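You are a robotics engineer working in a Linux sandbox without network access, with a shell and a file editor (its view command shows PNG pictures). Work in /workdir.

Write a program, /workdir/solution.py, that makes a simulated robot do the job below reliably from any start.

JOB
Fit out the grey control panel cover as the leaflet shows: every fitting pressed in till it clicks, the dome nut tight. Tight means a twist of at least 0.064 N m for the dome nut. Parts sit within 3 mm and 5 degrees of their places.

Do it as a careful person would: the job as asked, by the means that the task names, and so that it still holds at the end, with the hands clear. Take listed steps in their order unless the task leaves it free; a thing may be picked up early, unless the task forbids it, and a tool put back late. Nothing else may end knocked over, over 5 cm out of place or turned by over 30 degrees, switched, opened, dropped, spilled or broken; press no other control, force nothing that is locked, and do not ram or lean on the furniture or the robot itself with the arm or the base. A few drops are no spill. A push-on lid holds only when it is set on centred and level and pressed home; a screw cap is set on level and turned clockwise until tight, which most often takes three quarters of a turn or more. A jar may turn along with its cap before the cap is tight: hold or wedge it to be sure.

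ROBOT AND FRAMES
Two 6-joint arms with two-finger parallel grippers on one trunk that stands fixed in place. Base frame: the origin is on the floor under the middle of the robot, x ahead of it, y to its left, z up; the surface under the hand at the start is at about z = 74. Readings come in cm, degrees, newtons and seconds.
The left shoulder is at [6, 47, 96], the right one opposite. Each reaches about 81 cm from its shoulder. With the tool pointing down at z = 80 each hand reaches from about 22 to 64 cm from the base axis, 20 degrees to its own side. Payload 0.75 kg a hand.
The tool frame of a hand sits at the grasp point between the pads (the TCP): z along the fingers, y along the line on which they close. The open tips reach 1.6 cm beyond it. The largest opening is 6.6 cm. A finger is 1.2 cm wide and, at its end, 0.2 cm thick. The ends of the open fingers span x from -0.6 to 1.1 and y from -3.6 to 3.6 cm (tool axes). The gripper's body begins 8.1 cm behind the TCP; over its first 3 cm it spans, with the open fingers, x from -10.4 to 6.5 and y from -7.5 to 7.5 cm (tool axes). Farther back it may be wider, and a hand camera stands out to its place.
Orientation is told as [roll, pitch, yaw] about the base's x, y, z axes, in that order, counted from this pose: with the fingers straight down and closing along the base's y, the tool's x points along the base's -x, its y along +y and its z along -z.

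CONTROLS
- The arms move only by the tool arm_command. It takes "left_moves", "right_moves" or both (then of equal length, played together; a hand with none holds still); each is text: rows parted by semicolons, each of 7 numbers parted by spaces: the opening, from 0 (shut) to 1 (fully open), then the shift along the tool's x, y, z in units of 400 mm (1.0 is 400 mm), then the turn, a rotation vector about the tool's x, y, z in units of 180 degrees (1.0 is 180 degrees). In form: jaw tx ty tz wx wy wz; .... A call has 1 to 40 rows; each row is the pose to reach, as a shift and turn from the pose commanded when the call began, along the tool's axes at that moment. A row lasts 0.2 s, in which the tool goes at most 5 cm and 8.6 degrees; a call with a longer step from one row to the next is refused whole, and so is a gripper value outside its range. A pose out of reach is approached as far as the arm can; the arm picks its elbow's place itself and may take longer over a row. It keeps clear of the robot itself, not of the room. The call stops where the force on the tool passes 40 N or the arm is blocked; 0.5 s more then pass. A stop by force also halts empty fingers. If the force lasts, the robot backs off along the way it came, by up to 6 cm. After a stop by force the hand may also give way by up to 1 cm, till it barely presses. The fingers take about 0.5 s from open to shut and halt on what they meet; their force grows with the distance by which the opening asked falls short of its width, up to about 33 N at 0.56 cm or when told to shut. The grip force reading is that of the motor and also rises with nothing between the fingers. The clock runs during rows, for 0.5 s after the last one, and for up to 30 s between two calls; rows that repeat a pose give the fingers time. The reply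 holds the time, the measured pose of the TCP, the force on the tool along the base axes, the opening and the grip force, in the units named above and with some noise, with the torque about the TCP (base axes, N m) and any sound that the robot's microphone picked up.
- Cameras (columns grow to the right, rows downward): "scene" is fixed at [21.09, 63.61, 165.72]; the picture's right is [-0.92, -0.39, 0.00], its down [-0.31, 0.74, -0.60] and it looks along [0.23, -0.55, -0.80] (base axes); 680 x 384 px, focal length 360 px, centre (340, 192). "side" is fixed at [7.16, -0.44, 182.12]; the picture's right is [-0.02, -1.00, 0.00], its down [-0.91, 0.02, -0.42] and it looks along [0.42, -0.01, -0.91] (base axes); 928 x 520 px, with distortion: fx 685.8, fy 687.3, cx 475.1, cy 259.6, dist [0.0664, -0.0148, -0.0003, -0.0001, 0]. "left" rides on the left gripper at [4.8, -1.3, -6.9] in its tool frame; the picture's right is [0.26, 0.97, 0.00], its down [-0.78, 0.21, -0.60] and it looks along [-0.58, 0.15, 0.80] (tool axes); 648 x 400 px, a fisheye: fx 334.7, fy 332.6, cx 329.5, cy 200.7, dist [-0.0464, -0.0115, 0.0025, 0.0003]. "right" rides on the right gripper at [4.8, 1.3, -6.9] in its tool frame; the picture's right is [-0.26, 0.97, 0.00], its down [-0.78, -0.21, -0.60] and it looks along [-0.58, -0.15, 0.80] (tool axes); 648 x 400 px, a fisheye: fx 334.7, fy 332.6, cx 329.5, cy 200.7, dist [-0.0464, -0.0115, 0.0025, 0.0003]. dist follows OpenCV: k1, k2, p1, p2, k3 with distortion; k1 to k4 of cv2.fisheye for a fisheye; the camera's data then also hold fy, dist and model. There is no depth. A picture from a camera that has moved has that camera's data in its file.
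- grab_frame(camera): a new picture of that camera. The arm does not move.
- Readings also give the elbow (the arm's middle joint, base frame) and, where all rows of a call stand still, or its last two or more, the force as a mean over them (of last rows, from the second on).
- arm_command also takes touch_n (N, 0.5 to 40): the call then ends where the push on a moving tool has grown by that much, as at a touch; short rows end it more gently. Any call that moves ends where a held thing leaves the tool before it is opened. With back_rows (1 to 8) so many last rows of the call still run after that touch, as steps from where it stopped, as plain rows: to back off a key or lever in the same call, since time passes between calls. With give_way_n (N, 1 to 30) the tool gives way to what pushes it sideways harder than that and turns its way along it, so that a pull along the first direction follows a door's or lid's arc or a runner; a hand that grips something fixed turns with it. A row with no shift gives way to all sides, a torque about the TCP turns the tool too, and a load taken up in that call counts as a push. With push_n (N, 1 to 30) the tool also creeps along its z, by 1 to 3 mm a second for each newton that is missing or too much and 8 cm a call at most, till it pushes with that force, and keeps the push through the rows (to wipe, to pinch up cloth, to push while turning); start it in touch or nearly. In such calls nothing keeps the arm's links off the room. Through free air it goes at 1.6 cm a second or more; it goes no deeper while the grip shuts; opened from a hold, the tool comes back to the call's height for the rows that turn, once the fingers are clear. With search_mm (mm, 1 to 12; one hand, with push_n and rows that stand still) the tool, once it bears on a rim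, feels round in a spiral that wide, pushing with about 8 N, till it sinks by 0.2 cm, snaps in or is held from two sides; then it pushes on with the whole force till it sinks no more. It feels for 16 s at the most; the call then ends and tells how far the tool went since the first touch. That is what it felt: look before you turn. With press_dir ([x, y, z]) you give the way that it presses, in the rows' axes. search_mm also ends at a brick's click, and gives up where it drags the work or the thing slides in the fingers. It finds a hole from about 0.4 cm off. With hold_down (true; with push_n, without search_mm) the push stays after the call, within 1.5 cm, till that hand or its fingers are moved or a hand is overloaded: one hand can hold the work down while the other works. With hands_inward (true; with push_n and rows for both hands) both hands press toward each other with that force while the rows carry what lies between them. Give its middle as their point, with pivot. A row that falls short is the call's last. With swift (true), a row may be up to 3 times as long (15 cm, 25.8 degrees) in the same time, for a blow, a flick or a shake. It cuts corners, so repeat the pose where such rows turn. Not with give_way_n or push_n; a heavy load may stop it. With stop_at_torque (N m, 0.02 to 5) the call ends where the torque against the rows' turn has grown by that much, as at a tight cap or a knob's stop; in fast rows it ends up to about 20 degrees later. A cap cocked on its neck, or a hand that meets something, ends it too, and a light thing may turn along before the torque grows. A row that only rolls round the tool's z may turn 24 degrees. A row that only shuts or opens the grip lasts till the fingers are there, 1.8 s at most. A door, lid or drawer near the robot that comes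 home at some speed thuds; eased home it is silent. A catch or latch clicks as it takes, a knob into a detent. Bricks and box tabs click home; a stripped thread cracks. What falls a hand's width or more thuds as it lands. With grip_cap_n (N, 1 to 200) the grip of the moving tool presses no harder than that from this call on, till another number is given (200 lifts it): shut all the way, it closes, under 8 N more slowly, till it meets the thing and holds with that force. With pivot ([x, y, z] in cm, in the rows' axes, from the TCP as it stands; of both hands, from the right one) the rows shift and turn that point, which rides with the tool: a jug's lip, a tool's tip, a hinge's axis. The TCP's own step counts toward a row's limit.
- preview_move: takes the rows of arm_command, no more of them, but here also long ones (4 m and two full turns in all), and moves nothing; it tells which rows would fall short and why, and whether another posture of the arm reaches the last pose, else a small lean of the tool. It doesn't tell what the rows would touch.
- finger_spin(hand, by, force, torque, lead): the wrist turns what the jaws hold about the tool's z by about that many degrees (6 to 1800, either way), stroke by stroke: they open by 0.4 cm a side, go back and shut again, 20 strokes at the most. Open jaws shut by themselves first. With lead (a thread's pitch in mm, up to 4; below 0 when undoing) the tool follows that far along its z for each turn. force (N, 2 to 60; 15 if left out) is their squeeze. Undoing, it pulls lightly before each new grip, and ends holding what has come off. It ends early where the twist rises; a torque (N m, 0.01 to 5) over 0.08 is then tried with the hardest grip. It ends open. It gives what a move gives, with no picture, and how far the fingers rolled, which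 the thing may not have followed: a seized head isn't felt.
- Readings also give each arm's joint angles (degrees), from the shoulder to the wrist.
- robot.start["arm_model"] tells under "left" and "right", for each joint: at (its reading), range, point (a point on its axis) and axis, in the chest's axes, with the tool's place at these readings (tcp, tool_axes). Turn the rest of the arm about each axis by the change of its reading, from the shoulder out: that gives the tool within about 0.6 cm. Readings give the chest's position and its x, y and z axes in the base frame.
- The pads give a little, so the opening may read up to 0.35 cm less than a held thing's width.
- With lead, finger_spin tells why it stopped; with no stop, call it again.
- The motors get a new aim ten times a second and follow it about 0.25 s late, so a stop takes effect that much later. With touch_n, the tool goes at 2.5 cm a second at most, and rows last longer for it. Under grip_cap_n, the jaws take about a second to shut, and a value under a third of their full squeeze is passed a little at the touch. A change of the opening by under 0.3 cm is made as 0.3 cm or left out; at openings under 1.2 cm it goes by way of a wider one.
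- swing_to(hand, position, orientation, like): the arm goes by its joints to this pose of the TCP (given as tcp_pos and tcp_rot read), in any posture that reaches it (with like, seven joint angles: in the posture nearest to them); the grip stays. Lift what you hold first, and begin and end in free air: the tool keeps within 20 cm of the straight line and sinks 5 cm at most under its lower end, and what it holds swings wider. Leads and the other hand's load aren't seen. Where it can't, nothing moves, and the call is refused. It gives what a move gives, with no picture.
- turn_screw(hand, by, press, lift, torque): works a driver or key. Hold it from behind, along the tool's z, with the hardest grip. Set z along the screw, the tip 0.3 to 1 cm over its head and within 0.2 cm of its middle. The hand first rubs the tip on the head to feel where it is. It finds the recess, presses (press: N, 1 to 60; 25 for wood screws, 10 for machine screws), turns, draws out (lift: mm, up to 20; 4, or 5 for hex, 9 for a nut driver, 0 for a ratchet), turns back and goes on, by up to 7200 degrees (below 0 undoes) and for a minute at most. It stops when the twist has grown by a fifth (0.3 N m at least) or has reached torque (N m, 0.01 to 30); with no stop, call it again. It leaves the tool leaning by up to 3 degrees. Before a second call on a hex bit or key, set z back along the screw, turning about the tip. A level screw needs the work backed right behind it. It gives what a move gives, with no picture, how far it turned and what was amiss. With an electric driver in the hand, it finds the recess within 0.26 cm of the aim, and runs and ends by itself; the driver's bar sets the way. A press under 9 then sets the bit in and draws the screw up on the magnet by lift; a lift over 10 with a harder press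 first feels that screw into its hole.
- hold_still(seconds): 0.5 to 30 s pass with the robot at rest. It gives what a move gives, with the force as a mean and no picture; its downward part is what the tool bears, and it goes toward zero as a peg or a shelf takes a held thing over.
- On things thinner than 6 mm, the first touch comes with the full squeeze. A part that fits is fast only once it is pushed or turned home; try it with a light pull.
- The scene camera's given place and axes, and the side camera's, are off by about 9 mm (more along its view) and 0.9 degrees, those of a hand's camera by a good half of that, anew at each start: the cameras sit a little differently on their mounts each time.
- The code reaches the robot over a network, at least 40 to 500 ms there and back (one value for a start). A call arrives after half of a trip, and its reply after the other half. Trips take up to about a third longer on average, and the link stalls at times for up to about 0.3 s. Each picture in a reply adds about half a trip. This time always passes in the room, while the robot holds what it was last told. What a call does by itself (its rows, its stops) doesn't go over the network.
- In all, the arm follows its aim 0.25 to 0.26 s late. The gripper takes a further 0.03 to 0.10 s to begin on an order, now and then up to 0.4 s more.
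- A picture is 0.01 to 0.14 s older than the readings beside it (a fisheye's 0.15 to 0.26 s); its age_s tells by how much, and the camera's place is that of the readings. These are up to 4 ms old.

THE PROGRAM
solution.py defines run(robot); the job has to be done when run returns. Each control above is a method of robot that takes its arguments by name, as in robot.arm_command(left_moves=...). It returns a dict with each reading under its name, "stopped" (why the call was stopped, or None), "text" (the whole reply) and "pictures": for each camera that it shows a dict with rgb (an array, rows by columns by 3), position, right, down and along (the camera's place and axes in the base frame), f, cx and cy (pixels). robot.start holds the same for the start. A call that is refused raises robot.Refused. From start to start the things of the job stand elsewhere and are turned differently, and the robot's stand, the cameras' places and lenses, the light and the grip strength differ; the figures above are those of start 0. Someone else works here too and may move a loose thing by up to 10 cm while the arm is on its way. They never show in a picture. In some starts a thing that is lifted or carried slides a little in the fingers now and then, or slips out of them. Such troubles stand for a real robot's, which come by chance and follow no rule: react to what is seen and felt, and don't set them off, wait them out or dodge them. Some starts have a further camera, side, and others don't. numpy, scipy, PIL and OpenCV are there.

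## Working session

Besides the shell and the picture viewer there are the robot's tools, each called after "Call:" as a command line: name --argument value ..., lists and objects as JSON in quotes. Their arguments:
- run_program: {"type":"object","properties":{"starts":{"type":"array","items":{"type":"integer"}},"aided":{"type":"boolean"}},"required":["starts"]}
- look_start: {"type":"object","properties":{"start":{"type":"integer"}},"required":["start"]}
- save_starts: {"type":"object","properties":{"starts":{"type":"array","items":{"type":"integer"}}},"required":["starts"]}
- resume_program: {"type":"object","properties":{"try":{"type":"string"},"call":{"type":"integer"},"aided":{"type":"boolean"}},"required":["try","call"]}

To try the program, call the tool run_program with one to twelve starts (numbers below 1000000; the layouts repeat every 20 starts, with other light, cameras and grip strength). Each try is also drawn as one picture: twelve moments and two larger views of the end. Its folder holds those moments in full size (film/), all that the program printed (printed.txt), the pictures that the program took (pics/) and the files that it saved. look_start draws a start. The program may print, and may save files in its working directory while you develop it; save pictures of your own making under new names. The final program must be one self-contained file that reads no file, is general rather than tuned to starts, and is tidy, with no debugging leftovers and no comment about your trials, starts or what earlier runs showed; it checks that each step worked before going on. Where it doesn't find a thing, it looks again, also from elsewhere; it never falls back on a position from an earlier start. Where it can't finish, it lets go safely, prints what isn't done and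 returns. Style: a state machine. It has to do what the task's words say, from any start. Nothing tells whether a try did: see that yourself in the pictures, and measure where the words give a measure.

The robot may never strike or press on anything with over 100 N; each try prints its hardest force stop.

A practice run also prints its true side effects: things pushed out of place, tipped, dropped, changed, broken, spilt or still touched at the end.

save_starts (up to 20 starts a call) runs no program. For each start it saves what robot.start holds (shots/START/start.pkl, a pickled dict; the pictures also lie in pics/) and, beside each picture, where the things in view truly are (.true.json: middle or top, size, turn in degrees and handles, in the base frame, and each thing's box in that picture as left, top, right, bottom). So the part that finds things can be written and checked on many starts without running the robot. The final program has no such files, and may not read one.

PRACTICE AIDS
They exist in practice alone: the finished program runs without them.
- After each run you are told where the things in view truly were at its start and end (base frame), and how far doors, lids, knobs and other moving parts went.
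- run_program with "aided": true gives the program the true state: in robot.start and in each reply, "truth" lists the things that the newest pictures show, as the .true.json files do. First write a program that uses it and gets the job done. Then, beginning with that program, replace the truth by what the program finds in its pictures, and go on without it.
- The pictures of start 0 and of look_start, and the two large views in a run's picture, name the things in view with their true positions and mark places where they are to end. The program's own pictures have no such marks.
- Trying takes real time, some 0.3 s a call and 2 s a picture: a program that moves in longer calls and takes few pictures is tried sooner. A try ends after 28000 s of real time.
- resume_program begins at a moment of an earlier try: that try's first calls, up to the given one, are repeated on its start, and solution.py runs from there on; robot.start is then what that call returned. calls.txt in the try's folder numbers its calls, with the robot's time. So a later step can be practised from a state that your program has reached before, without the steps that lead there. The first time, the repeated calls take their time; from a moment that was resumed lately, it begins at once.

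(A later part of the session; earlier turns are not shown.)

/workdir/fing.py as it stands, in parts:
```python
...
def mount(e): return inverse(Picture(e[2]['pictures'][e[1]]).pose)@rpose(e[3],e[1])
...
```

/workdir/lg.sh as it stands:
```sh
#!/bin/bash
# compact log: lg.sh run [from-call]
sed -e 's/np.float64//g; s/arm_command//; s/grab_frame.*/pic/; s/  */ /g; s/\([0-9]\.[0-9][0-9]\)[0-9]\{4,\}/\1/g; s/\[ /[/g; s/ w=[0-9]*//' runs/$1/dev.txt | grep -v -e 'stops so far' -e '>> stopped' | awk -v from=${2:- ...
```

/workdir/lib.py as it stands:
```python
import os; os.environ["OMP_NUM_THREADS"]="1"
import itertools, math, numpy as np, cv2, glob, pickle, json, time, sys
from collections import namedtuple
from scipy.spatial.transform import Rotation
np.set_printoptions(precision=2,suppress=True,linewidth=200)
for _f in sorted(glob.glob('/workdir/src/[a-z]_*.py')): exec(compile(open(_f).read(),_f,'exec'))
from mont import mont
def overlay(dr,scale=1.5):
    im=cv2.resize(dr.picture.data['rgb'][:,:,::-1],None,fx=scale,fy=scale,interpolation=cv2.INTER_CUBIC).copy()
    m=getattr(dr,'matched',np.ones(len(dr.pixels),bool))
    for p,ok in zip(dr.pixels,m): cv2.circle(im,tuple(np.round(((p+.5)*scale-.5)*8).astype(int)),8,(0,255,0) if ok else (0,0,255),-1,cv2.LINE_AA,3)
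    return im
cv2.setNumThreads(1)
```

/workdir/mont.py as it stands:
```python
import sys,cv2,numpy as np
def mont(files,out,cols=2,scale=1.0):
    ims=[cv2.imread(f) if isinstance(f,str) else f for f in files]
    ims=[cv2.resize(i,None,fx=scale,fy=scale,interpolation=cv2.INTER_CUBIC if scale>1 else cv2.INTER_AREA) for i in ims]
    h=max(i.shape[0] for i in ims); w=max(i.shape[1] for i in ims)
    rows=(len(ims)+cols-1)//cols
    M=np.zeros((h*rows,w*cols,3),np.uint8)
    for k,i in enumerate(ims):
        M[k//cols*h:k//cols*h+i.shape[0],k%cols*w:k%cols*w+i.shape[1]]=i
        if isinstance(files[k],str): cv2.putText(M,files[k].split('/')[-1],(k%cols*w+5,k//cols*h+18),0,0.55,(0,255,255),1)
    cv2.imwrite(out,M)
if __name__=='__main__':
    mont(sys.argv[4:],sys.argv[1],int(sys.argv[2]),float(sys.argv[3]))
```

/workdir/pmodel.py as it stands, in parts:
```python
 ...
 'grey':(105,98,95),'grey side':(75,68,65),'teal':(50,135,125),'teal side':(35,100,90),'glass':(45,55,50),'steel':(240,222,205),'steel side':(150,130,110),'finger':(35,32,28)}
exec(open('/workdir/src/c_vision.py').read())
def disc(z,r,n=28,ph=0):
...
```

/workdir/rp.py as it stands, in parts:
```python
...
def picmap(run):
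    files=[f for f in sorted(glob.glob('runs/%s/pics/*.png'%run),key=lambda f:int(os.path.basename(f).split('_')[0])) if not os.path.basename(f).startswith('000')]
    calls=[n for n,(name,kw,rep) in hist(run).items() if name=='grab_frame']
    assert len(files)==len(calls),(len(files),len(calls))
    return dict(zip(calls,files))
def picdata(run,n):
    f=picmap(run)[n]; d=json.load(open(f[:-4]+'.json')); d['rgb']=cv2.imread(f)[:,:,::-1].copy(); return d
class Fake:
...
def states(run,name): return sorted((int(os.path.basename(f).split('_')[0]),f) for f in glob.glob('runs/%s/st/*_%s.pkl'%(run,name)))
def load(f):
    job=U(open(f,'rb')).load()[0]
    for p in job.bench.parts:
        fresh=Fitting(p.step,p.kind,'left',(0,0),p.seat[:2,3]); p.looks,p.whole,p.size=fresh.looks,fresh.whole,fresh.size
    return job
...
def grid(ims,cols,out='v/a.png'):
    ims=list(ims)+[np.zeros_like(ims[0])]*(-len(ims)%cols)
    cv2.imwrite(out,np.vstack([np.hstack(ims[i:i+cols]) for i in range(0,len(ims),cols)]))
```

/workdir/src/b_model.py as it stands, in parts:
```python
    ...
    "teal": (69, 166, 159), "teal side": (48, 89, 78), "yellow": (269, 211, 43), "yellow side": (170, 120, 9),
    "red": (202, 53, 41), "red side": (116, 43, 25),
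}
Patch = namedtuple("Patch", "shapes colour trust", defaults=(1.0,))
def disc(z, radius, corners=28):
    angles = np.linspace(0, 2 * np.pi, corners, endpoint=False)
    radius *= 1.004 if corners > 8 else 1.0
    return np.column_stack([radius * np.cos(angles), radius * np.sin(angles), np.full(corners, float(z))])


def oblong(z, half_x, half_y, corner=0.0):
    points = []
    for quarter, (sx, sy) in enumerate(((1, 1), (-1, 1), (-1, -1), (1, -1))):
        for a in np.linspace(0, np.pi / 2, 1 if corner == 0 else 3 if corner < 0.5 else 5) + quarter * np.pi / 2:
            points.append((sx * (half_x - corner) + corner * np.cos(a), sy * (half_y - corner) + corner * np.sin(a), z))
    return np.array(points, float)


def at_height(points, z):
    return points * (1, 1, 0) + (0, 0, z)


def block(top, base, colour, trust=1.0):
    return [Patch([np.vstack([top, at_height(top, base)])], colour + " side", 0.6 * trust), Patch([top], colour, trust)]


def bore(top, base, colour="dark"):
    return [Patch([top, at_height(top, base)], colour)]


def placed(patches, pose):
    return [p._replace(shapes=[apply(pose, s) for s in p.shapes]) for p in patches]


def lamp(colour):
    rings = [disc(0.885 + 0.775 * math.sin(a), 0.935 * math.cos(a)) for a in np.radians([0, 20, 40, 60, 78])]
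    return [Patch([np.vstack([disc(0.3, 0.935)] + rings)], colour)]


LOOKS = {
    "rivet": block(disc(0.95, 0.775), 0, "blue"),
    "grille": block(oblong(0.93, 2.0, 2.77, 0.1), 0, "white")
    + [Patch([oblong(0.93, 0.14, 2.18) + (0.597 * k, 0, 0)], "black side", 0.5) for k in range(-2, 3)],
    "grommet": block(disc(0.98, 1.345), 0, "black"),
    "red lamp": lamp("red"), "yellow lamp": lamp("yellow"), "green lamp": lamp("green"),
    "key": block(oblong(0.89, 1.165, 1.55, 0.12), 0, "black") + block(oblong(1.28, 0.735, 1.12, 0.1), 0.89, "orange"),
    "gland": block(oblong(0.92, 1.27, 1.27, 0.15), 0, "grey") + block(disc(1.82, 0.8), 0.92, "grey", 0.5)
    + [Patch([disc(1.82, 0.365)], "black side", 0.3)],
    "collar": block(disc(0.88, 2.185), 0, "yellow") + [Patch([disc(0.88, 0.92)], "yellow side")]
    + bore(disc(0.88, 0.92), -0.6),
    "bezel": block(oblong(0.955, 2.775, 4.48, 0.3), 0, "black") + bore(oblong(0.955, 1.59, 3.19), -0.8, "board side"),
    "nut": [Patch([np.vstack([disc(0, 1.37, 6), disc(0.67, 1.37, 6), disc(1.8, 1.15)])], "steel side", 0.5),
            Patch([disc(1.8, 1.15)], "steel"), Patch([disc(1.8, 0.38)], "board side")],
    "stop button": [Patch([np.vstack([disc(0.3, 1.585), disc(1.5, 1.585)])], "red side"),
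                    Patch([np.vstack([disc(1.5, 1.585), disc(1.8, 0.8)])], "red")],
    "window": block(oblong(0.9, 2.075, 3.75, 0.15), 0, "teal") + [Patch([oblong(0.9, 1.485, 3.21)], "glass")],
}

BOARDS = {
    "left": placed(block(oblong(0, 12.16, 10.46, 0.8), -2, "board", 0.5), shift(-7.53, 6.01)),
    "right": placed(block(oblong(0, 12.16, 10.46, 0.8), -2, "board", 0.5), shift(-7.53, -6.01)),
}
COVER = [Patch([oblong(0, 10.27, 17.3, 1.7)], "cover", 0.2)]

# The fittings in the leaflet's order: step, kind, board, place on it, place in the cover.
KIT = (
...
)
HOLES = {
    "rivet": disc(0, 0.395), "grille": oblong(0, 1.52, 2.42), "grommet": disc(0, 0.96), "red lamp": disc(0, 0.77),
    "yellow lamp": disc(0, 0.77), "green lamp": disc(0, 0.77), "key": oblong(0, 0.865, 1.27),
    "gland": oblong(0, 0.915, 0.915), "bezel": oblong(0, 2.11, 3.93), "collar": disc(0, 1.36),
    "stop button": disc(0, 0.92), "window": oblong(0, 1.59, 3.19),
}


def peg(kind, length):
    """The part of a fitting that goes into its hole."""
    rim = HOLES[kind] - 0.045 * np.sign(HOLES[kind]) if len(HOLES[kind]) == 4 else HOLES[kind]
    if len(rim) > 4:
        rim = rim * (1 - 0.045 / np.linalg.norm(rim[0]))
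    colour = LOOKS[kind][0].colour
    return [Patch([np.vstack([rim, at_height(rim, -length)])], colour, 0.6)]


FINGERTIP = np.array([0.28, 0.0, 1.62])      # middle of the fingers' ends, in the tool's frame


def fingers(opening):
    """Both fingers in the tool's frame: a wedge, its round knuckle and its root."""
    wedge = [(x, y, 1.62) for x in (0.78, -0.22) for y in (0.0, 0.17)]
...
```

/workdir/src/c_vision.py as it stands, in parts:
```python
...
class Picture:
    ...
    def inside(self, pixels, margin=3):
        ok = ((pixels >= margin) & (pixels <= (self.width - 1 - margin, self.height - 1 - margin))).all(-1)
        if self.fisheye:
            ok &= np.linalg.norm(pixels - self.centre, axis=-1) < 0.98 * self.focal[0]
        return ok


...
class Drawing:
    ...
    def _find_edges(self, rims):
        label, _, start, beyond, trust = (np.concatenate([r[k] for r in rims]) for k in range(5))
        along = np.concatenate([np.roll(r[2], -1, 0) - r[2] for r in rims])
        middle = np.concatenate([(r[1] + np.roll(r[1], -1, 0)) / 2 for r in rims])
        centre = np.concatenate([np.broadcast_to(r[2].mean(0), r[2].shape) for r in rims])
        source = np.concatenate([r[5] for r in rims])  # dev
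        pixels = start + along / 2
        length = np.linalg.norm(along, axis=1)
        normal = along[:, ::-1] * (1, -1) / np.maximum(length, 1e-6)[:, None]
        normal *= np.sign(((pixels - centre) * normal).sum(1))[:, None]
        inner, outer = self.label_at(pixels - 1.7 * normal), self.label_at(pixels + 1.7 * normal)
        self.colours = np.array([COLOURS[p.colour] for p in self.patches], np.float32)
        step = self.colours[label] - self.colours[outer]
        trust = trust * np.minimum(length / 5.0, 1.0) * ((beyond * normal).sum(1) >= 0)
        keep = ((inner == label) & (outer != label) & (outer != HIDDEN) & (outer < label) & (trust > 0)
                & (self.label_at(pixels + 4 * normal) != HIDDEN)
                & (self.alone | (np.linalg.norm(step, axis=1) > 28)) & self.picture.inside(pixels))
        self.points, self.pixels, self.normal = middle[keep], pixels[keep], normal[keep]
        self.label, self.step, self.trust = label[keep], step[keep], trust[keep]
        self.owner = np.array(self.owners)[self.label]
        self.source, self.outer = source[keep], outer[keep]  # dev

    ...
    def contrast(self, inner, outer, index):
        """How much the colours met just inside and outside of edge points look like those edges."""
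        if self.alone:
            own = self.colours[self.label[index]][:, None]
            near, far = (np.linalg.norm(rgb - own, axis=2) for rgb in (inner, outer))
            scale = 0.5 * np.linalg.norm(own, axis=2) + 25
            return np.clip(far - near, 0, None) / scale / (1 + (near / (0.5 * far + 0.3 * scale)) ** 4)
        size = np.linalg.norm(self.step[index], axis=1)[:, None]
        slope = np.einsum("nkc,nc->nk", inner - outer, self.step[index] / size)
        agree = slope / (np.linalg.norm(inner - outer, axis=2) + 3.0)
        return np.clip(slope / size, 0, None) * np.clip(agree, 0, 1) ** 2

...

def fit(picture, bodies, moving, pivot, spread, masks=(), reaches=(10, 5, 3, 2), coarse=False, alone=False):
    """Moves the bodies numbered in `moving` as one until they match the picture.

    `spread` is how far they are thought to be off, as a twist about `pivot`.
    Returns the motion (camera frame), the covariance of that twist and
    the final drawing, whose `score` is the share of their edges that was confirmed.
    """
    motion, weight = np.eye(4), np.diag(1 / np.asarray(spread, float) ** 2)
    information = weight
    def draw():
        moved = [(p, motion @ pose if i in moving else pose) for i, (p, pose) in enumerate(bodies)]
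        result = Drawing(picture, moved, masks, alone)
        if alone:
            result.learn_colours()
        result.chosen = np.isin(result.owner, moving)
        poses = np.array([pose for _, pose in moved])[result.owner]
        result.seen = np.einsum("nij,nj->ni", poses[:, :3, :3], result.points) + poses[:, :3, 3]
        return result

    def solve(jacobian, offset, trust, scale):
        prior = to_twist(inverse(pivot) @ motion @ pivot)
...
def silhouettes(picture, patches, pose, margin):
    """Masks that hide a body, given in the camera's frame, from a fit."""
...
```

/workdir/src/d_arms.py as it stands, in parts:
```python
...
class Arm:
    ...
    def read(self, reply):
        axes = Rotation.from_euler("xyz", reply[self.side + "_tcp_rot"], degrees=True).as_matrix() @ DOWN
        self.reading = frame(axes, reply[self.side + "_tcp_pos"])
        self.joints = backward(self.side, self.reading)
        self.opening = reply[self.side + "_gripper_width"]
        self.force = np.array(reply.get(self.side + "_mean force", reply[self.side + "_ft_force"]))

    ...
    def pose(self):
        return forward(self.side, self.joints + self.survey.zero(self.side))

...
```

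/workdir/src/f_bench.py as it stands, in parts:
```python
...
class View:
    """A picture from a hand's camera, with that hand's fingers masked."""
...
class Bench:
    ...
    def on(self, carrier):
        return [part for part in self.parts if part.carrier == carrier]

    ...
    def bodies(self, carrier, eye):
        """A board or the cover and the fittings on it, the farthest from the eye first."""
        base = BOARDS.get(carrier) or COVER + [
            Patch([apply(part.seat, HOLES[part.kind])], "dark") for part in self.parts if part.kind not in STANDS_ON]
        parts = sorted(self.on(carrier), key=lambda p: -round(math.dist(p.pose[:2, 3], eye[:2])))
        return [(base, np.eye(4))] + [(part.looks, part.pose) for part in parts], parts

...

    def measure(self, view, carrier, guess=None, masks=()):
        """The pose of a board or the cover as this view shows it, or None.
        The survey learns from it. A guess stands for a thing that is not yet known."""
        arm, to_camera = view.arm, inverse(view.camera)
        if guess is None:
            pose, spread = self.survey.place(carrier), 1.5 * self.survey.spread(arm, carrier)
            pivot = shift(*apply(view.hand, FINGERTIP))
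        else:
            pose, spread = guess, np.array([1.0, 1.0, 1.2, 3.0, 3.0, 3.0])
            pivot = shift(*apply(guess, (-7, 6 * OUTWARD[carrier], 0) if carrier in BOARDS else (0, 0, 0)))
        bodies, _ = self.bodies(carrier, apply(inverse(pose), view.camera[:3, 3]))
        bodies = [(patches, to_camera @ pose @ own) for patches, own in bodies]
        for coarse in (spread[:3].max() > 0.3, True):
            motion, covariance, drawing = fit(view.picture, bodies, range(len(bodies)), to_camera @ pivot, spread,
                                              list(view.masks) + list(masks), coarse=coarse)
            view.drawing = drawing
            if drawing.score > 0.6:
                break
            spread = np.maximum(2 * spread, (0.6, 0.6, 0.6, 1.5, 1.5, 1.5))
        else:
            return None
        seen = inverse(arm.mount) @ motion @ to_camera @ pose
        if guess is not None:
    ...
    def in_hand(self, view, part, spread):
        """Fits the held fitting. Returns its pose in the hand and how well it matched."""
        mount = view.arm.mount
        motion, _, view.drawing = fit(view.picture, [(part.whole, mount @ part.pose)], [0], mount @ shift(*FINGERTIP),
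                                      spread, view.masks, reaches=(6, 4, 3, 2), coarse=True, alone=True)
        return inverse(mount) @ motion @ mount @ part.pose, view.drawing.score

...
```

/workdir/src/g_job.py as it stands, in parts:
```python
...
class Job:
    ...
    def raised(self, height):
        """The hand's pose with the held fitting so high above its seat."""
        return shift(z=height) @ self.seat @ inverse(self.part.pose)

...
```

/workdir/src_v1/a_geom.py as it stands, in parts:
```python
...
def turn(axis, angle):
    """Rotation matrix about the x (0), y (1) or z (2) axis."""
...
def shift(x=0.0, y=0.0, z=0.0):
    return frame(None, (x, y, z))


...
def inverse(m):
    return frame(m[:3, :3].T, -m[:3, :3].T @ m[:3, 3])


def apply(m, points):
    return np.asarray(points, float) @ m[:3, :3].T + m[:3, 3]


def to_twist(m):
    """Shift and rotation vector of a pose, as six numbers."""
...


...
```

View /workdir/v/a.png

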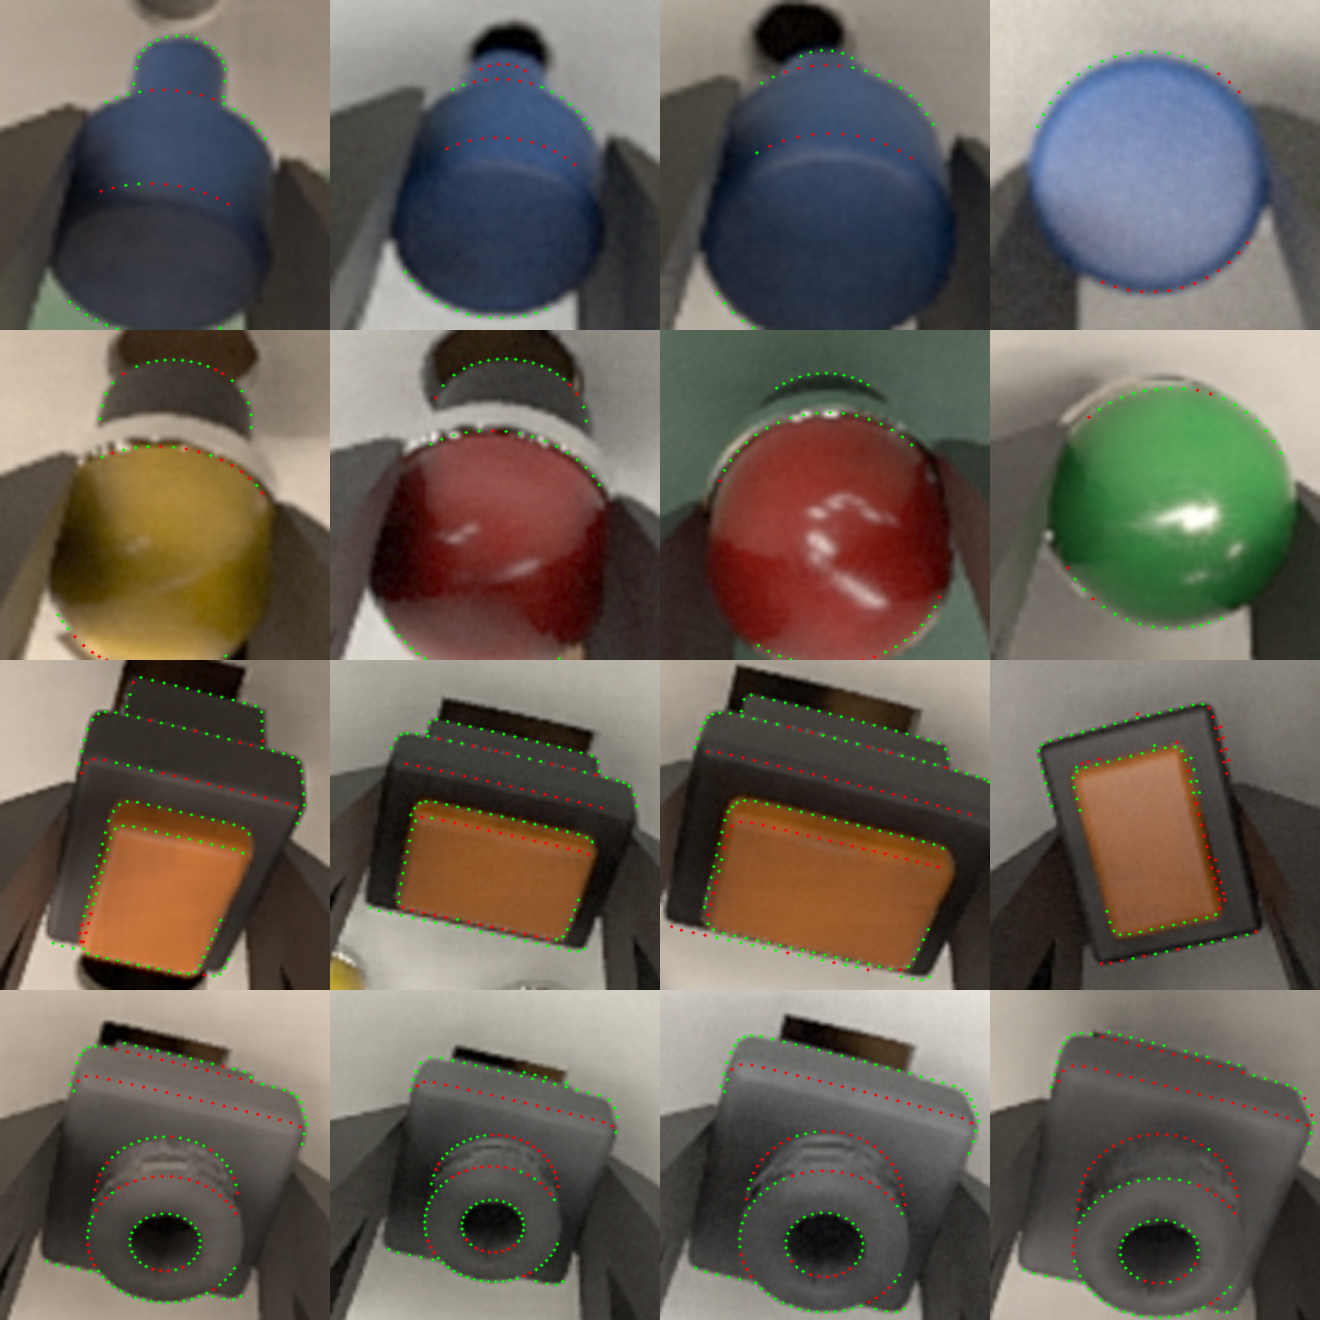

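```bash
cd /workdir; python - <<'EOF'
s=open('src/b_model.py').read()
a=s.index('def block('); b=s.index('# The fittings in the leaflet')
s=s[:a]+'''def block(top, base, colour, trust=1.0):
    return [Patch([np.vstack([top, at_height(top, base)])], colour + " side", 0.7 * trust), Patch([top], colour, trust)]


def pillow(half, base, top, bevel, colour):
    """A box (two half sizes) or a cylinder (one) with rounded edges."""
    rings = []
    for angle in np.radians([0, 45, 90]):
        inset, rise = bevel * (1 - math.cos(angle)), bevel * (1 - math.sin(angle))
        sizes = [size - inset for size in half]
        rings += [disc(z, *sizes) if len(half) == 1 else oblong(z, *sizes, bevel - inset + 1e-3)
                  for z in (top - rise, base + rise)]
    return [Patch([np.vstack(rings)], colour + " side"), Patch([rings[2]], colour, 0.4)]


def dome(radius, base, shoulder, top, colour):
    rings = [disc(shoulder + (top - shoulder) * math.sin(a), radius * math.cos(a)) for a in np.radians([0, 20, 40, 60, 78])]
    return [Patch([np.vstack([disc(base, radius)] + rings)], colour)]


def bore(top, base, colour="dark"):
    return [Patch([top, at_height(top, base)], colour)]


def placed(patches, pose):
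    return [p._replace(shapes=[apply(pose, s) for s in p.shapes]) for p in patches]


def lamp(colour):
    return block(disc(0.25, 1.05), 0, "chrome", 0.0)[:1] + dome(0.935, 0.26, 0.965, 1.645, colour)


LOOKS = {
    "rivet": pillow((0.8,), 0, 1.0, 0.11, "blue"),
    "grille": pillow((2.03, 2.835), 0, 1.0, 0.23, "white")
    + [Patch([oblong(1.03, 0.15, 2.19) + (0.597 * k, 0, 0)], "dark", 0.5) for k in range(-2, 3)],
    "grommet": block(disc(1.0, 1.35), 0, "black") + [Patch([disc(1.0, 0.595)], "dark", 0.5)],
    "red lamp": lamp("red"), "yellow lamp": lamp("yellow"), "green lamp": lamp("green"),
    "key": pillow((1.21, 1.61), 0, 0.99, 0.19, "black") + pillow((0.77, 1.165), 0.88, 1.37, 0.19, "orange"),
    "gland": pillow((1.31, 1.31), 0, 1.0, 0.2, "grey") + block(disc(1.84, 0.8), 1.0, "grey", 0.5)
    + [Patch([disc(1.84, 0.365)], "dark", 0.5)],
    "collar": block(disc(0.9, 2.19), 0, "yellow") + [Patch([disc(0.9, 0.935)], "yellow side")]
    + bore(disc(0.9, 0.935), -0.8),
    "bezel": block(oblong(0.98, 2.785, 4.485), 0, "black") + bore(oblong(0.98, 1.625, 3.335), -1.05, "board side"),
    "nut": [Patch([np.vstack([disc(0, 1.365, 6), disc(1.23, 1.365, 6)])], "steel side", 0.7)]
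    + block(disc(1.81, 1.155), 1.23, "steel") + [Patch([disc(1.81, 0.39)], "board side")],
    "stop button": dome(1.575, 0.44, 1.5, 1.85, "red"),
    "window": pillow((2.135, 3.805), 0, 0.975, 0.22, "teal") + [Patch([oblong(1.0, 1.505, 3.21)], "glass")],
}

BOARDS = {side: placed(block(oblong(0, 12.18, 10.48, 0.8), -2, "board", 0.5), shift(-7.51, y))
          for side, y in (("left", 6.0), ("right", -6.0))}
COVER = oblong(0, 10.27, 17.3, 1.7)

'''+s[b:]
a=s.index('HOLES = {'); b=s.index('FINGERTIP =')
s=s[:a]+'''HOLES = {
    "rivet": disc(0, 0.405), "grille": oblong(0, 1.58, 2.43), "grommet": disc(0, 0.98), "red lamp": disc(0, 0.79),
    "yellow lamp": disc(0, 0.79), "green lamp": disc(0, 0.79), "key": oblong(0, 0.88, 1.28),
    "gland": oblong(0, 0.925, 0.925), "bezel": oblong(0, 2.19, 3.92), "collar": disc(0, 1.38),
    "stop button": disc(0, 0.935), "window": oblong(0, 1.625, 3.2),
}


def hole(kind):
    return [Patch([HOLES[kind]], "cover side", 0.8)] + bore(HOLES[kind], -0.39)


def peg(kind, length):
    """The part of a fitting that goes into its hole."""
    rim = HOLES[kind]
    inward = np.sign(rim) if len(rim) == 4 else rim / np.linalg.norm(rim[0])
    colour = "black side" if "lamp" in kind or kind == "stop button" else LOOKS[kind][0].colour
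    return [Patch([np.vstack([at_height(rim - inset * inward, z) for inset, z in (
        (0.055, 0.3), (0.055, 0.12 - length), (0.17, -length))])], colour)]


'''+s[b:]
s=s.replace('''"red": (202, 53, 41), "red side": (116, 43, 25),''','''"red": (202, 53, 41), "chrome side": (190, 165, 140), "cover side": (128, 116, 104),''')
open('src/b_model.py','w').write(s)

s=open('src/f_bench.py').read()
s=s.replace('''        base = BOARDS.get(carrier) or COVER + [
            Patch([apply(part.seat, HOLES[part.kind])], "dark") for part in self.parts if part.kind not in STANDS_ON]
        parts = sorted(self.on(carrier), key=lambda p: -round(math.dist(p.pose[:2, 3], eye[:2])))''','''        base = BOARDS.get(carrier) or [Patch([COVER], "cover", 0.2 if eye[2] > 18 else 0.0)] + [
            patch for part in self.parts if part.kind not in STANDS_ON for patch in placed(hole(part.kind), part.seat)]
        parts = sorted(self.on(carrier), key=lambda p: (p.pose[2, 3] > 0.5, -math.dist(p.pose[:2, 3], eye[:2])))''')
open('src/f_bench.py','w').write(s)
s=open('src/c_vision.py').read()
s=s.replace('''        keep = ((inner == label)''','''        hues = np.array([p.colour.split()[0] for p in self.patches])
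        distinct = (hues[label] != hues[outer]) if self.alone else np.linalg.norm(step, axis=1) > 28
        keep = ((inner == label)''')
s=s.replace('''                & (self.alone | (np.linalg.norm(step, axis=1) > 28)) & self.picture.inside(pixels))''','''                & distinct & self.picture.inside(pixels))''')
s=s.replace('''            return np.clip(far - near, 0, None) / scale / (1 + (near / (0.5 * far + 0.3 * scale)) ** 4)''','''            return np.linalg.norm(inner - outer, axis=2) / scale / (1 + (near / (0.7 * far + 0.3 * scale)) ** 4)''')
s=s.replace('''coarse=False, alone=False):''','''coarse=False, alone=False, focus=None):''')
s=s.replace('''        return result

    def solve''','''        if focus is not None:
            result.trust *= 0.25 + 3.0 / (1 + (np.linalg.norm(result.seen - focus, axis=1) / 3.0) ** 3)
        return result

    def solve''')
open('src/c_vision.py','w').write(s)
s=open('src/f_bench.py').read()
s=s.replace("def measure(self, view, carrier, guess=None, masks=()):","def measure(self, view, carrier, guess=None, masks=(), focus=None):")
s=s.replace("list(view.masks) + list(masks), coarse=coarse)","list(view.masks) + list(masks), coarse=coarse,\n                                              focus=None if focus is None else apply(to_camera @ pose, focus))")
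open('src/f_bench.py','w').write(s)
EOF
cat > t13.py <<'EOF'
# offline: new cover and in-hand fits against the true bias
from rp import *
import re,subprocess
runs=sys.argv[1:]
out=subprocess.run(['python','t10.py']+runs,capture_output=True,text=True).stdout
R=[]
for l in out.strip().split('\n'):
    run=runs[0][:9]+l.split()[0]; n=int(l.split('#')[1].split()[0]); b,h=[np.array([float(x) for x in v.split()]) for v in re.findall(r'\[(.*?)\]',l)[:2]]
    true=b if np.isnan(h[0]) else (b+h)/2
    old=load('runs/%s/st/%03d_insert.pkl'%(run,n)); job=load([f for m,f in states(run,'aim') if m<n][-1])
    part,arm=job.part,job.arm; tip=(0,0,-part.size.peg)
    Rz=turn(2,math.degrees(math.atan2(*old.raised(0)[1::-1,0]))).T
    oldrel=apply(old.arm.pose@part.pose,tip)-old.seat[:3,3]
    view=View(Fake(run,n),arm); t0=time.time()
    held,hs=job.bench.in_hand(view,part,(0.12,0.03,0.07,0.5,2.5,0.5)); hv=view.drawing
    cover=job.bench.measure(view,'cover',masks=silhouettes(view.picture,part.whole,arm.mount@held,3),focus=part.seat[:3,3])
    if cover is None: print(l[:40],'no cover',view.drawing.score); cv2.imwrite('v/nc_%s_%d.jpg'%(run,n),overlay(view.drawing)); continue
    dc=Rz@(apply(arm.pose@part.pose,tip)-(cover@part.seat)[:3,3]-oldrel); dh=Rz@(apply(arm.pose@held,tip)-apply(arm.pose@part.pose,tip))
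    R.append((true,dc[:2],dh[:2]))
    print(l[:37],'true %-14s cover %-20s held %-20s tilt %5.1f res %-14s %.2f %.2f'%(true,dc,dh,to_twist(held@inverse(part.pose))[4],true-dc[:2]-dh[:2],view.drawing.score,hs))
T,C,H=np.array(R).transpose(1,0,2)
rms=lambda x:np.sqrt((x**2).mean(0)).round(3).tolist()
print('old',rms(T),'cover',rms(T-C),'both',rms(T-C-H),'half',rms(T-C-H/2),'mean',(T-C-H).mean(0))
EOF
python t13.py 016_start0 016_start1 016_start3 > o1.txt & python t13.py 016_start10 016_start17 016_start7 > o2.txt; wait; cat o1.txt; tail -1 o2.txt; grep 'no cover' o2.txt
```

```text
0 # 11 l rivet   yaw  150 ln-15 n 1 b true [0.02 0.02]    cover [ 0.01 -0.    0.04]  held [ 0.06  0.01 -0.03]  tilt  -0.1 res [-0.05  0.02]  0.83 0.95
0 # 26 l rivet   yaw  150 ln  0 n 1 b true [-0.08 -0.03]  cover [ 0.    0.   -0.02]  held [ 0.08  0.   -0.  ]  tilt   0.2 res [-0.16 -0.04]  0.92 0.93
0 # 42 r rivet   yaw   21 ln 25 n 7 b true [ 0.23 -0.17]  cover [ 0.06 -0.08  0.1 ]  held [ 0.03 -0.    0.01]  tilt  -0.0 res [ 0.14 -0.09]  0.88 0.83
0 # 68 r rivet   yaw -139 ln  0 n 1 b true [ 0.1  -0.01]  cover [0.04 0.04 0.03]     held [ 0.03 -0.    0.  ]  tilt   0.3 res [ 0.02 -0.04]  0.96 0.83
0 # 85 r grille  yaw    0 ln 35 n 1 b true [-0.12 -0.12]  cover [-0.   -0.   -0.02]  held [-0.01 -0.   -0.01]  tilt  -1.0 res [-0.1  -0.12]  0.87 0.99
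0 #101 r grommet yaw -139 ln-15 n 9 b true [0.28 0.08]    cover [0.03 0.03 0.08]     held [ 0.04  0.   -0.  ]  tilt   0.4 res [0.21 0.04]    0.87 0.97
0 #131 l grille  yaw -179 ln-15 n 3 b true [0.1  0.03]    cover [ 0.03  0.04 -0.06]  held [ 0.13 -0.01  0.05]  tilt   0.6 res [-0.05 -0.01]  0.98 0.90
0 #149 l grommet yaw  151 ln  0 n 1 b true [ 0.06 -0.04]  cover [-0.07 -0.05  0.05]  held [ 0.04 -0.   -0.02]  tilt  -0.8 res [0.08 0.  ]    0.84 0.93
0 #170 l green l yaw  -29 ln 25 n 1 b true [0.02 0.03]    cover [-0.02 -0.02 -0.04]  held [-0.02 -0.02  0.02]  tilt  -0.9 res [0.06 0.07]    0.80 0.90
0 #188 l yellow  yaw  140 ln-15 n 1 b true [-0.05  0.04]  cover [-0.04 -0.01  0.01]  held [-0.02  0.01  0.04]  tilt   0.6 res [0.01 0.03]    0.92 0.86
0 #217 l red lam yaw  141 ln-10 n 1 b true [0.12 0.04]    cover [-0.03  0.    0.02]  held [ 0.11 -0.   -0.04]  tilt   0.7 res [0.04 0.04]    0.89 0.63
0 #239 l key     yaw -179 ln -5 n11 b true [ 0.13 -0.09]  cover [0.01 0.   0.01]     held [ 0.04 -0.   -0.02]  tilt  -0.2 res [ 0.08 -0.09]  0.96 0.91
0 #282 l key     yaw   90 ln-15 n15 b true [ 0.21 -0.01]  cover [0.01 0.01 0.  ]     held [ 0.08 -0.02  0.02]  tilt  -0.1 res [ 0.12 -0.  ]  0.89 0.90
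0 #315 l gland   yaw -179 ln  0 n 1 b true [-0.03 -0.01]  cover [-0.01 -0.    0.03]  held [ 0.05 -0.01 -0.01]  tilt   0.7 res [-0.06 -0.  ]  0.93 0.88
0 #331 l bezel   yaw -179 ln-20 n 4 b true [-0.07  0.15]  cover [-0.1   0.01  0.01]  held [0.05 0.08 0.09]     tilt   1.0 res [-0.03  0.06]  0.78 0.77
0 #356 r collar  yaw -149 ln-15 n 2 b true [-0.1  -0.01]  cover [0.01 0.   0.04]     held [-0.03  0.01 -0.01]  tilt   0.3 res [-0.07 -0.02]  0.88 0.98
1 # 11 l rivet   yaw  150 ln-10 n 1 b true [0.09 0.07]    cover [ 0.02 -0.    0.06]  held [ 0.05  0.   -0.02]  tilt  -0.3 res [0.02 0.07]    0.88 0.94
1 # 25 l rivet   yaw  150 ln  0 n10 b true [0.34 0.08]    cover [0.03 0.03 0.02]     held [ 0.07  0.   -0.01]  tilt   0.7 res [0.23 0.05]    0.96 0.68
1 # 65 r rivet   yaw   21 ln 25 n 2 b true [ 0.01 -0.08]  cover [ 0.07 -0.01 -0.01]  held [-0.02  0.    0.  ]  tilt   0.1 res [-0.05 -0.07]  0.90 0.72
1 # 81 r rivet   yaw -139 ln  0 n 2 b true [0.17 0.08]    cover [0.13 0.13 0.03]     held [ 0.01 -0.    0.01]  tilt   0.1 res [ 0.04 -0.05]  0.97 0.89
1 # 98 r grille  yaw    0 ln 30 n 2 b true [ 0.03 -0.01]  cover [-0.  0. -0.]        held [0.05 0.   0.06]     tilt  -0.8 res [-0.02 -0.01]  0.86 0.98
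1 #124 r grommet yaw -140 ln-15 n 2 b true [-0.02  0.11]  cover [0.04 0.09 0.11]     held [-0.1  -0.    0.03]  tilt  -2.2 res [0.04 0.03]    0.96 0.98
1 #146 l grille  yaw -179 ln-15 n 1 b true [0.12 0.03]    cover [ 0.03  0.03 -0.05]  held [ 0.15 -0.    0.02]  tilt   0.6 res [-0.07 -0.  ]  0.98 0.90
1 #162 l grommet yaw  150 ln  0 n 1 b true [-0.01  0.04]  cover [-0.04 -0.02  0.05]  held [ 0.01 -0.   -0.01]  tilt  -0.0 res [0.02 0.06]    0.88 0.93
1 #181 l green l yaw  -60 ln 25 n 4 b true [ 0.08 -0.01]  cover [-0.01  0.01  0.02]  held [-0.02 -0.01  0.01]  tilt  -0.4 res [ 0.11 -0.01]  0.86 0.72
1 #201 l yellow  yaw  140 ln-15 n 2 b true [0.21 0.  ]    cover [-0.03 -0.01  0.02]  held [0.04 0.   0.01]     tilt   0.5 res [0.2  0.01]    0.93 0.81
1 #229 l red lam yaw  140 ln-10 n 5 b true [-0.07  0.03]  cover [-0.03  0.01  0.02]  held [-0.    0.01 -0.01]  tilt  -1.3 res [-0.04  0.  ]  0.92 0.79
1 #249 l key     yaw -180 ln -5 n 1 b true [-0.01  0.01]  cover [ 0.01  0.01 -0.  ]  held [ 0.01 -0.   -0.01]  tilt  -0.1 res [-0.02  0.01]  0.92 0.87
1 #264 r key     yaw   90 ln 20 n 5 b true [-0.16  0.05]  cover [ 0.01 -0.01  0.01]  held [-0.03 -0.   -0.01]  tilt  -0.3 res [-0.14  0.06]  0.93 0.79
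1 #283 r collar  yaw -150 ln-15 n 1 b true [-0.07  0.01]  cover [-0.02 -0.01  0.02]  held [-0.07  0.02  0.03]  tilt   2.7 res [ 0.02 -0.01]  0.94 0.97
1 #296 l gland   yaw -180 ln  0 n 1 b true [-0.01  0.07]  cover [-0.02  0.03 -0.  ]  held [ 0.04 -0.   -0.02]  tilt   0.7 res [-0.02  0.04]  0.86 0.90
1 #312 l bezel   yaw    0 ln 20 n 1 b true [-0.06 -0.07]  cover [-0.02  0.02 -0.03]  held [-0.01  0.   -0.03]  tilt   0.5 res [-0.02 -0.08]  0.81 0.83
3 # 10 l rivet   yaw  149 ln-15 n 1 b true [0.03 0.03]    cover [0.01 0.01 0.02]     held [ 0.03  0.01 -0.01]  tilt  -0.0 res [-0.01  0.01]  0.78 0.92
3 # 24 l rivet   yaw  149 ln  0 n 1 b true [ 0.08 -0.01]  cover [ 0.    0.   -0.02]  held [ 0.02  0.01 -0.01]  tilt   0.1 res [ 0.06 -0.01]  0.97 0.89
3 # 41 r rivet   yaw   20 ln 25 n 5 b true [ 0.12 -0.16]  cover [ 0.06 -0.05  0.06]  held [-0.    0.    0.01]  tilt   0.0 res [ 0.06 -0.11]  0.91 0.84
3 # 60 r rivet   yaw -130 ln  0 n15 b true [0.33 0.19]    cover [0.27 0.17 0.1 ]     held [-0.03 -0.    0.01]  tilt   0.2 res [0.09 0.02]    0.95 0.86
3 # 95 r grille  yaw   -1 ln 30 n 1 b true [-0.08 -0.  ]  cover [ 0.01 -0.   -0.  ]  held [-0.08 -0.   -0.05]  tilt  -1.3 res [-0. -0.]      0.86 0.98
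3 #111 r grommet yaw -140 ln-15 n 3 b true [0.12 0.03]    cover [0.05 0.08 0.11]     held [ 0.03 -0.   -0.  ]  tilt   0.7 res [ 0.04 -0.05]  0.94 0.97
3 #135 l grille  yaw   -0 ln 20 n 1 b true [-0.02 -0.11]  cover [-0.    0.01 -0.  ]  held [-0.04 -0.   -0.06]  tilt  -0.7 res [ 0.02 -0.11]  0.89 0.95
3 #151 l grommet yaw  150 ln -5 n 6 b true [-0.07 -0.01]  cover [-0.06 -0.03  0.04]  held [-0.06  0.    0.01]  tilt   0.2 res [0.06 0.02]    0.87 0.97
3 #178 l green l yaw  -30 ln 25 n 1 b true [-0.07 -0.08]  cover [-0.03 -0.03 -0.06]  held [-0.02 -0.01  0.02]  tilt  -0.0 res [-0.02 -0.04]  0.78 0.90
3 #193 l yellow  yaw  139 ln-20 n 2 b true [-0.08  0.06]  cover [-0.05 -0.    0.01]  held [0.   0.01 0.01]     tilt  -0.5 res [-0.04  0.06]  0.90 0.74
3 #222 l red lam yaw  140 ln-15 n 1 b true [ 0.06 -0.01]  cover [-0.03  0.    0.03]  held [-0.04  0.01 -0.01]  tilt  -1.3 res [ 0.13 -0.01]  0.88 0.88
3 #237 l key     yaw  180 ln -5 n 1 b true [ 0.08 -0.06]  cover [0.01 0.01 0.01]     held [ 0.02 -0.   -0.03]  tilt  -0.2 res [ 0.06 -0.06]  0.96 0.92
3 #252 r key     yaw   90 ln 20 n 2 b true [-0.02  0.  ]  cover [ 0.01 -0.02  0.  ]  held [ 0.01 -0.   -0.02]  tilt  -0.0 res [-0.04  0.02]  0.91 0.75
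3 #267 r collar  yaw -160 ln-15 n 1 b true [-0.04 -0.01]  cover [-0.01 -0.01  0.03]  held [ 0.01  0.   -0.01]  tilt   0.4 res [-0.03 -0.01]  0.92 0.98
3 #281 l gland   yaw  180 ln  0 n 2 b true [ 0.01 -0.01]  cover [-0.    0.    0.04]  held [-0.01 -0.   -0.02]  tilt   0.1 res [ 0.02 -0.01]  0.89 0.92
3 #298 l bezel   yaw  180 ln-25 n 2 bias no cover 0.4296265913254281
old [0.122, 0.07] cover [0.102, 0.054] both [0.084, 0.05] half [0.09, 0.052] mean [ 0.02 -0.01]
old [0.094, 0.058] cover [0.077, 0.049] both [0.067, 0.046] half [0.065, 0.047] mean [-0.01 -0.01]
7 #285 l bezel   yaw -179 ln-25 n 1 bias no cover 0.5991588237242664
```

```bash
cd /workdir; python mont.py v/a.png 2 0.75 v/nc_016_start3_298.jpg v/nc_016_start7_285.jpg runs/016_start10/ov/283_cover.jpg runs/016_start3/ov/368_cover.jpg
```

```text
(no output)
```

View /workdir/v/a.png

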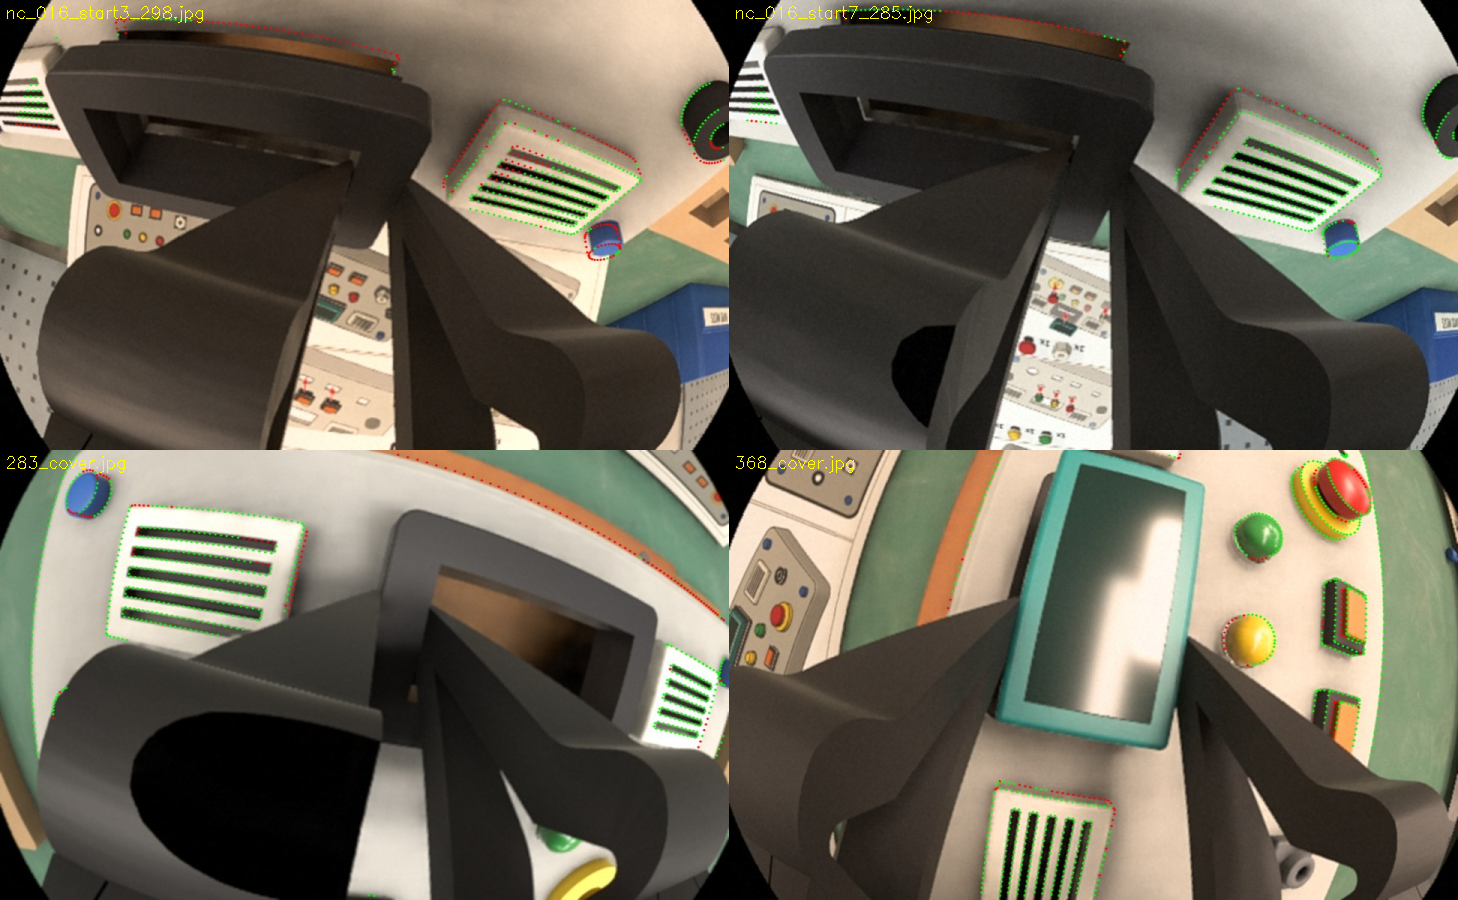

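```bash
cd /workdir; python - <<'EOF'
from rp import *
ims=[]
for r in (3,10,17):
    run='016_start%d'%r
    n=[n for n,f in states(run,'give_up')][-1]
    c=[m for m in picmap(run) if m>=n][:4]; print(r,c)
    for m in (c[0],c[3]): ims.append(picdata(run,m)['rgb'][:,:,::-1])
grid(ims,2)
EOF
./lg.sh 016_start10 186 200 | cut -c1-150
```

```text
3 [316, 317, 318, 321]
10 [200, 201, 202, 205]
17 [206, 207, 208, 211]
#186 t=458.4 pic
 right 0.97 surprise 0.3
 part 0.92 off [0. -0.02 -0. 0.04 -0.01 0.06] miss [-0.15 0.06 -0.14 -0.05 0.44 0.15]
#187 t=460.8 r rows 4 p[63.7, -25.55, 78.11] F[10.8, 3.7, 6.2] w3.25 g0
#188 t=462.3 r rows 2 p[63.55, -25.61, 78.14] F[21.9, 8.3, -5.9] w3.25 g0
#189 t=463.6 r rows 2 p[63.86, -25.51, 78.38] F[12.1, 3.9, -6.5] w3.25 g0
 down [0.18 0.12 0.07]
 == grasp
#190 t=465.3 {'grip_cap_n': 200} r rows 2 p[63.84, -25.57, 78.47] F[2.56, 0.68, -2.15] w1.74 g33
 opening 1.74 for 1.9
 slip [0.21 0. 0.11 0.02 0.47 -0.05]
 == carry
#191 t=472.7 r rows 32 p[32.83, 3.43, 78.35] F[0.88, 2.94, 3.6] w1.74 g33
 == aim
#192 t=472.7 pic
 held 0.81 slid [0.03 -0. 0.04 -0.04 0.5 0. ]
 == stand
#193 t=474.8 r rows 2 p[32.92, 3.64, 78.11] F[-3.4, -6.2, 2.4] w1.74 g33
#194 t=477.3 r rows 8 p[32.96, 3.6, 77.55] F[-0.5, -0.8, 8.6] w1.74 g33
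 stood [0.2 0.02 0.06 0.1 -0.34 0.07]
#195 t=478.6 r rows 2 p[32.96, 3.55, 77.57] F[-2.3, -3.8, -2.1] w1.74 g33
#196 t=480.2 r rows 2 p[33.01, 3.53, 77.6] F[0.46, 0.72, -1.54] w3.35 g0
#197 t=481.9 r rows 4 p[33.05, 3.54, 80.27] F[0.9, 1.7, -7.8] w3.35 g0
 == choose
 PLAN red lamp left 1.2 Grasp(heading=0, lean=-15, tip=(0, 0, 0.32), width=1.9, cost=0.0) 
#198 t=487.9 r rows 24 p[40.29, -35.09, 91.53] F[-0.38, 0.18, 2.67] w3.35 g0
 == approach
#199 t=493.1 l rows 21 p[33.17, 4.13, 79.16] F[0.97, -1.66, 3.71] w3.25 g0
#200 t=493.1 pic
 part 0.00 off [0. 0. 0. 0. 0. -0.] miss [-0.04 0.24 -0.24 0.61 -0.35 -0.02]
 == give_up
 RESULT GIVE UP red lamp table 3.25
```

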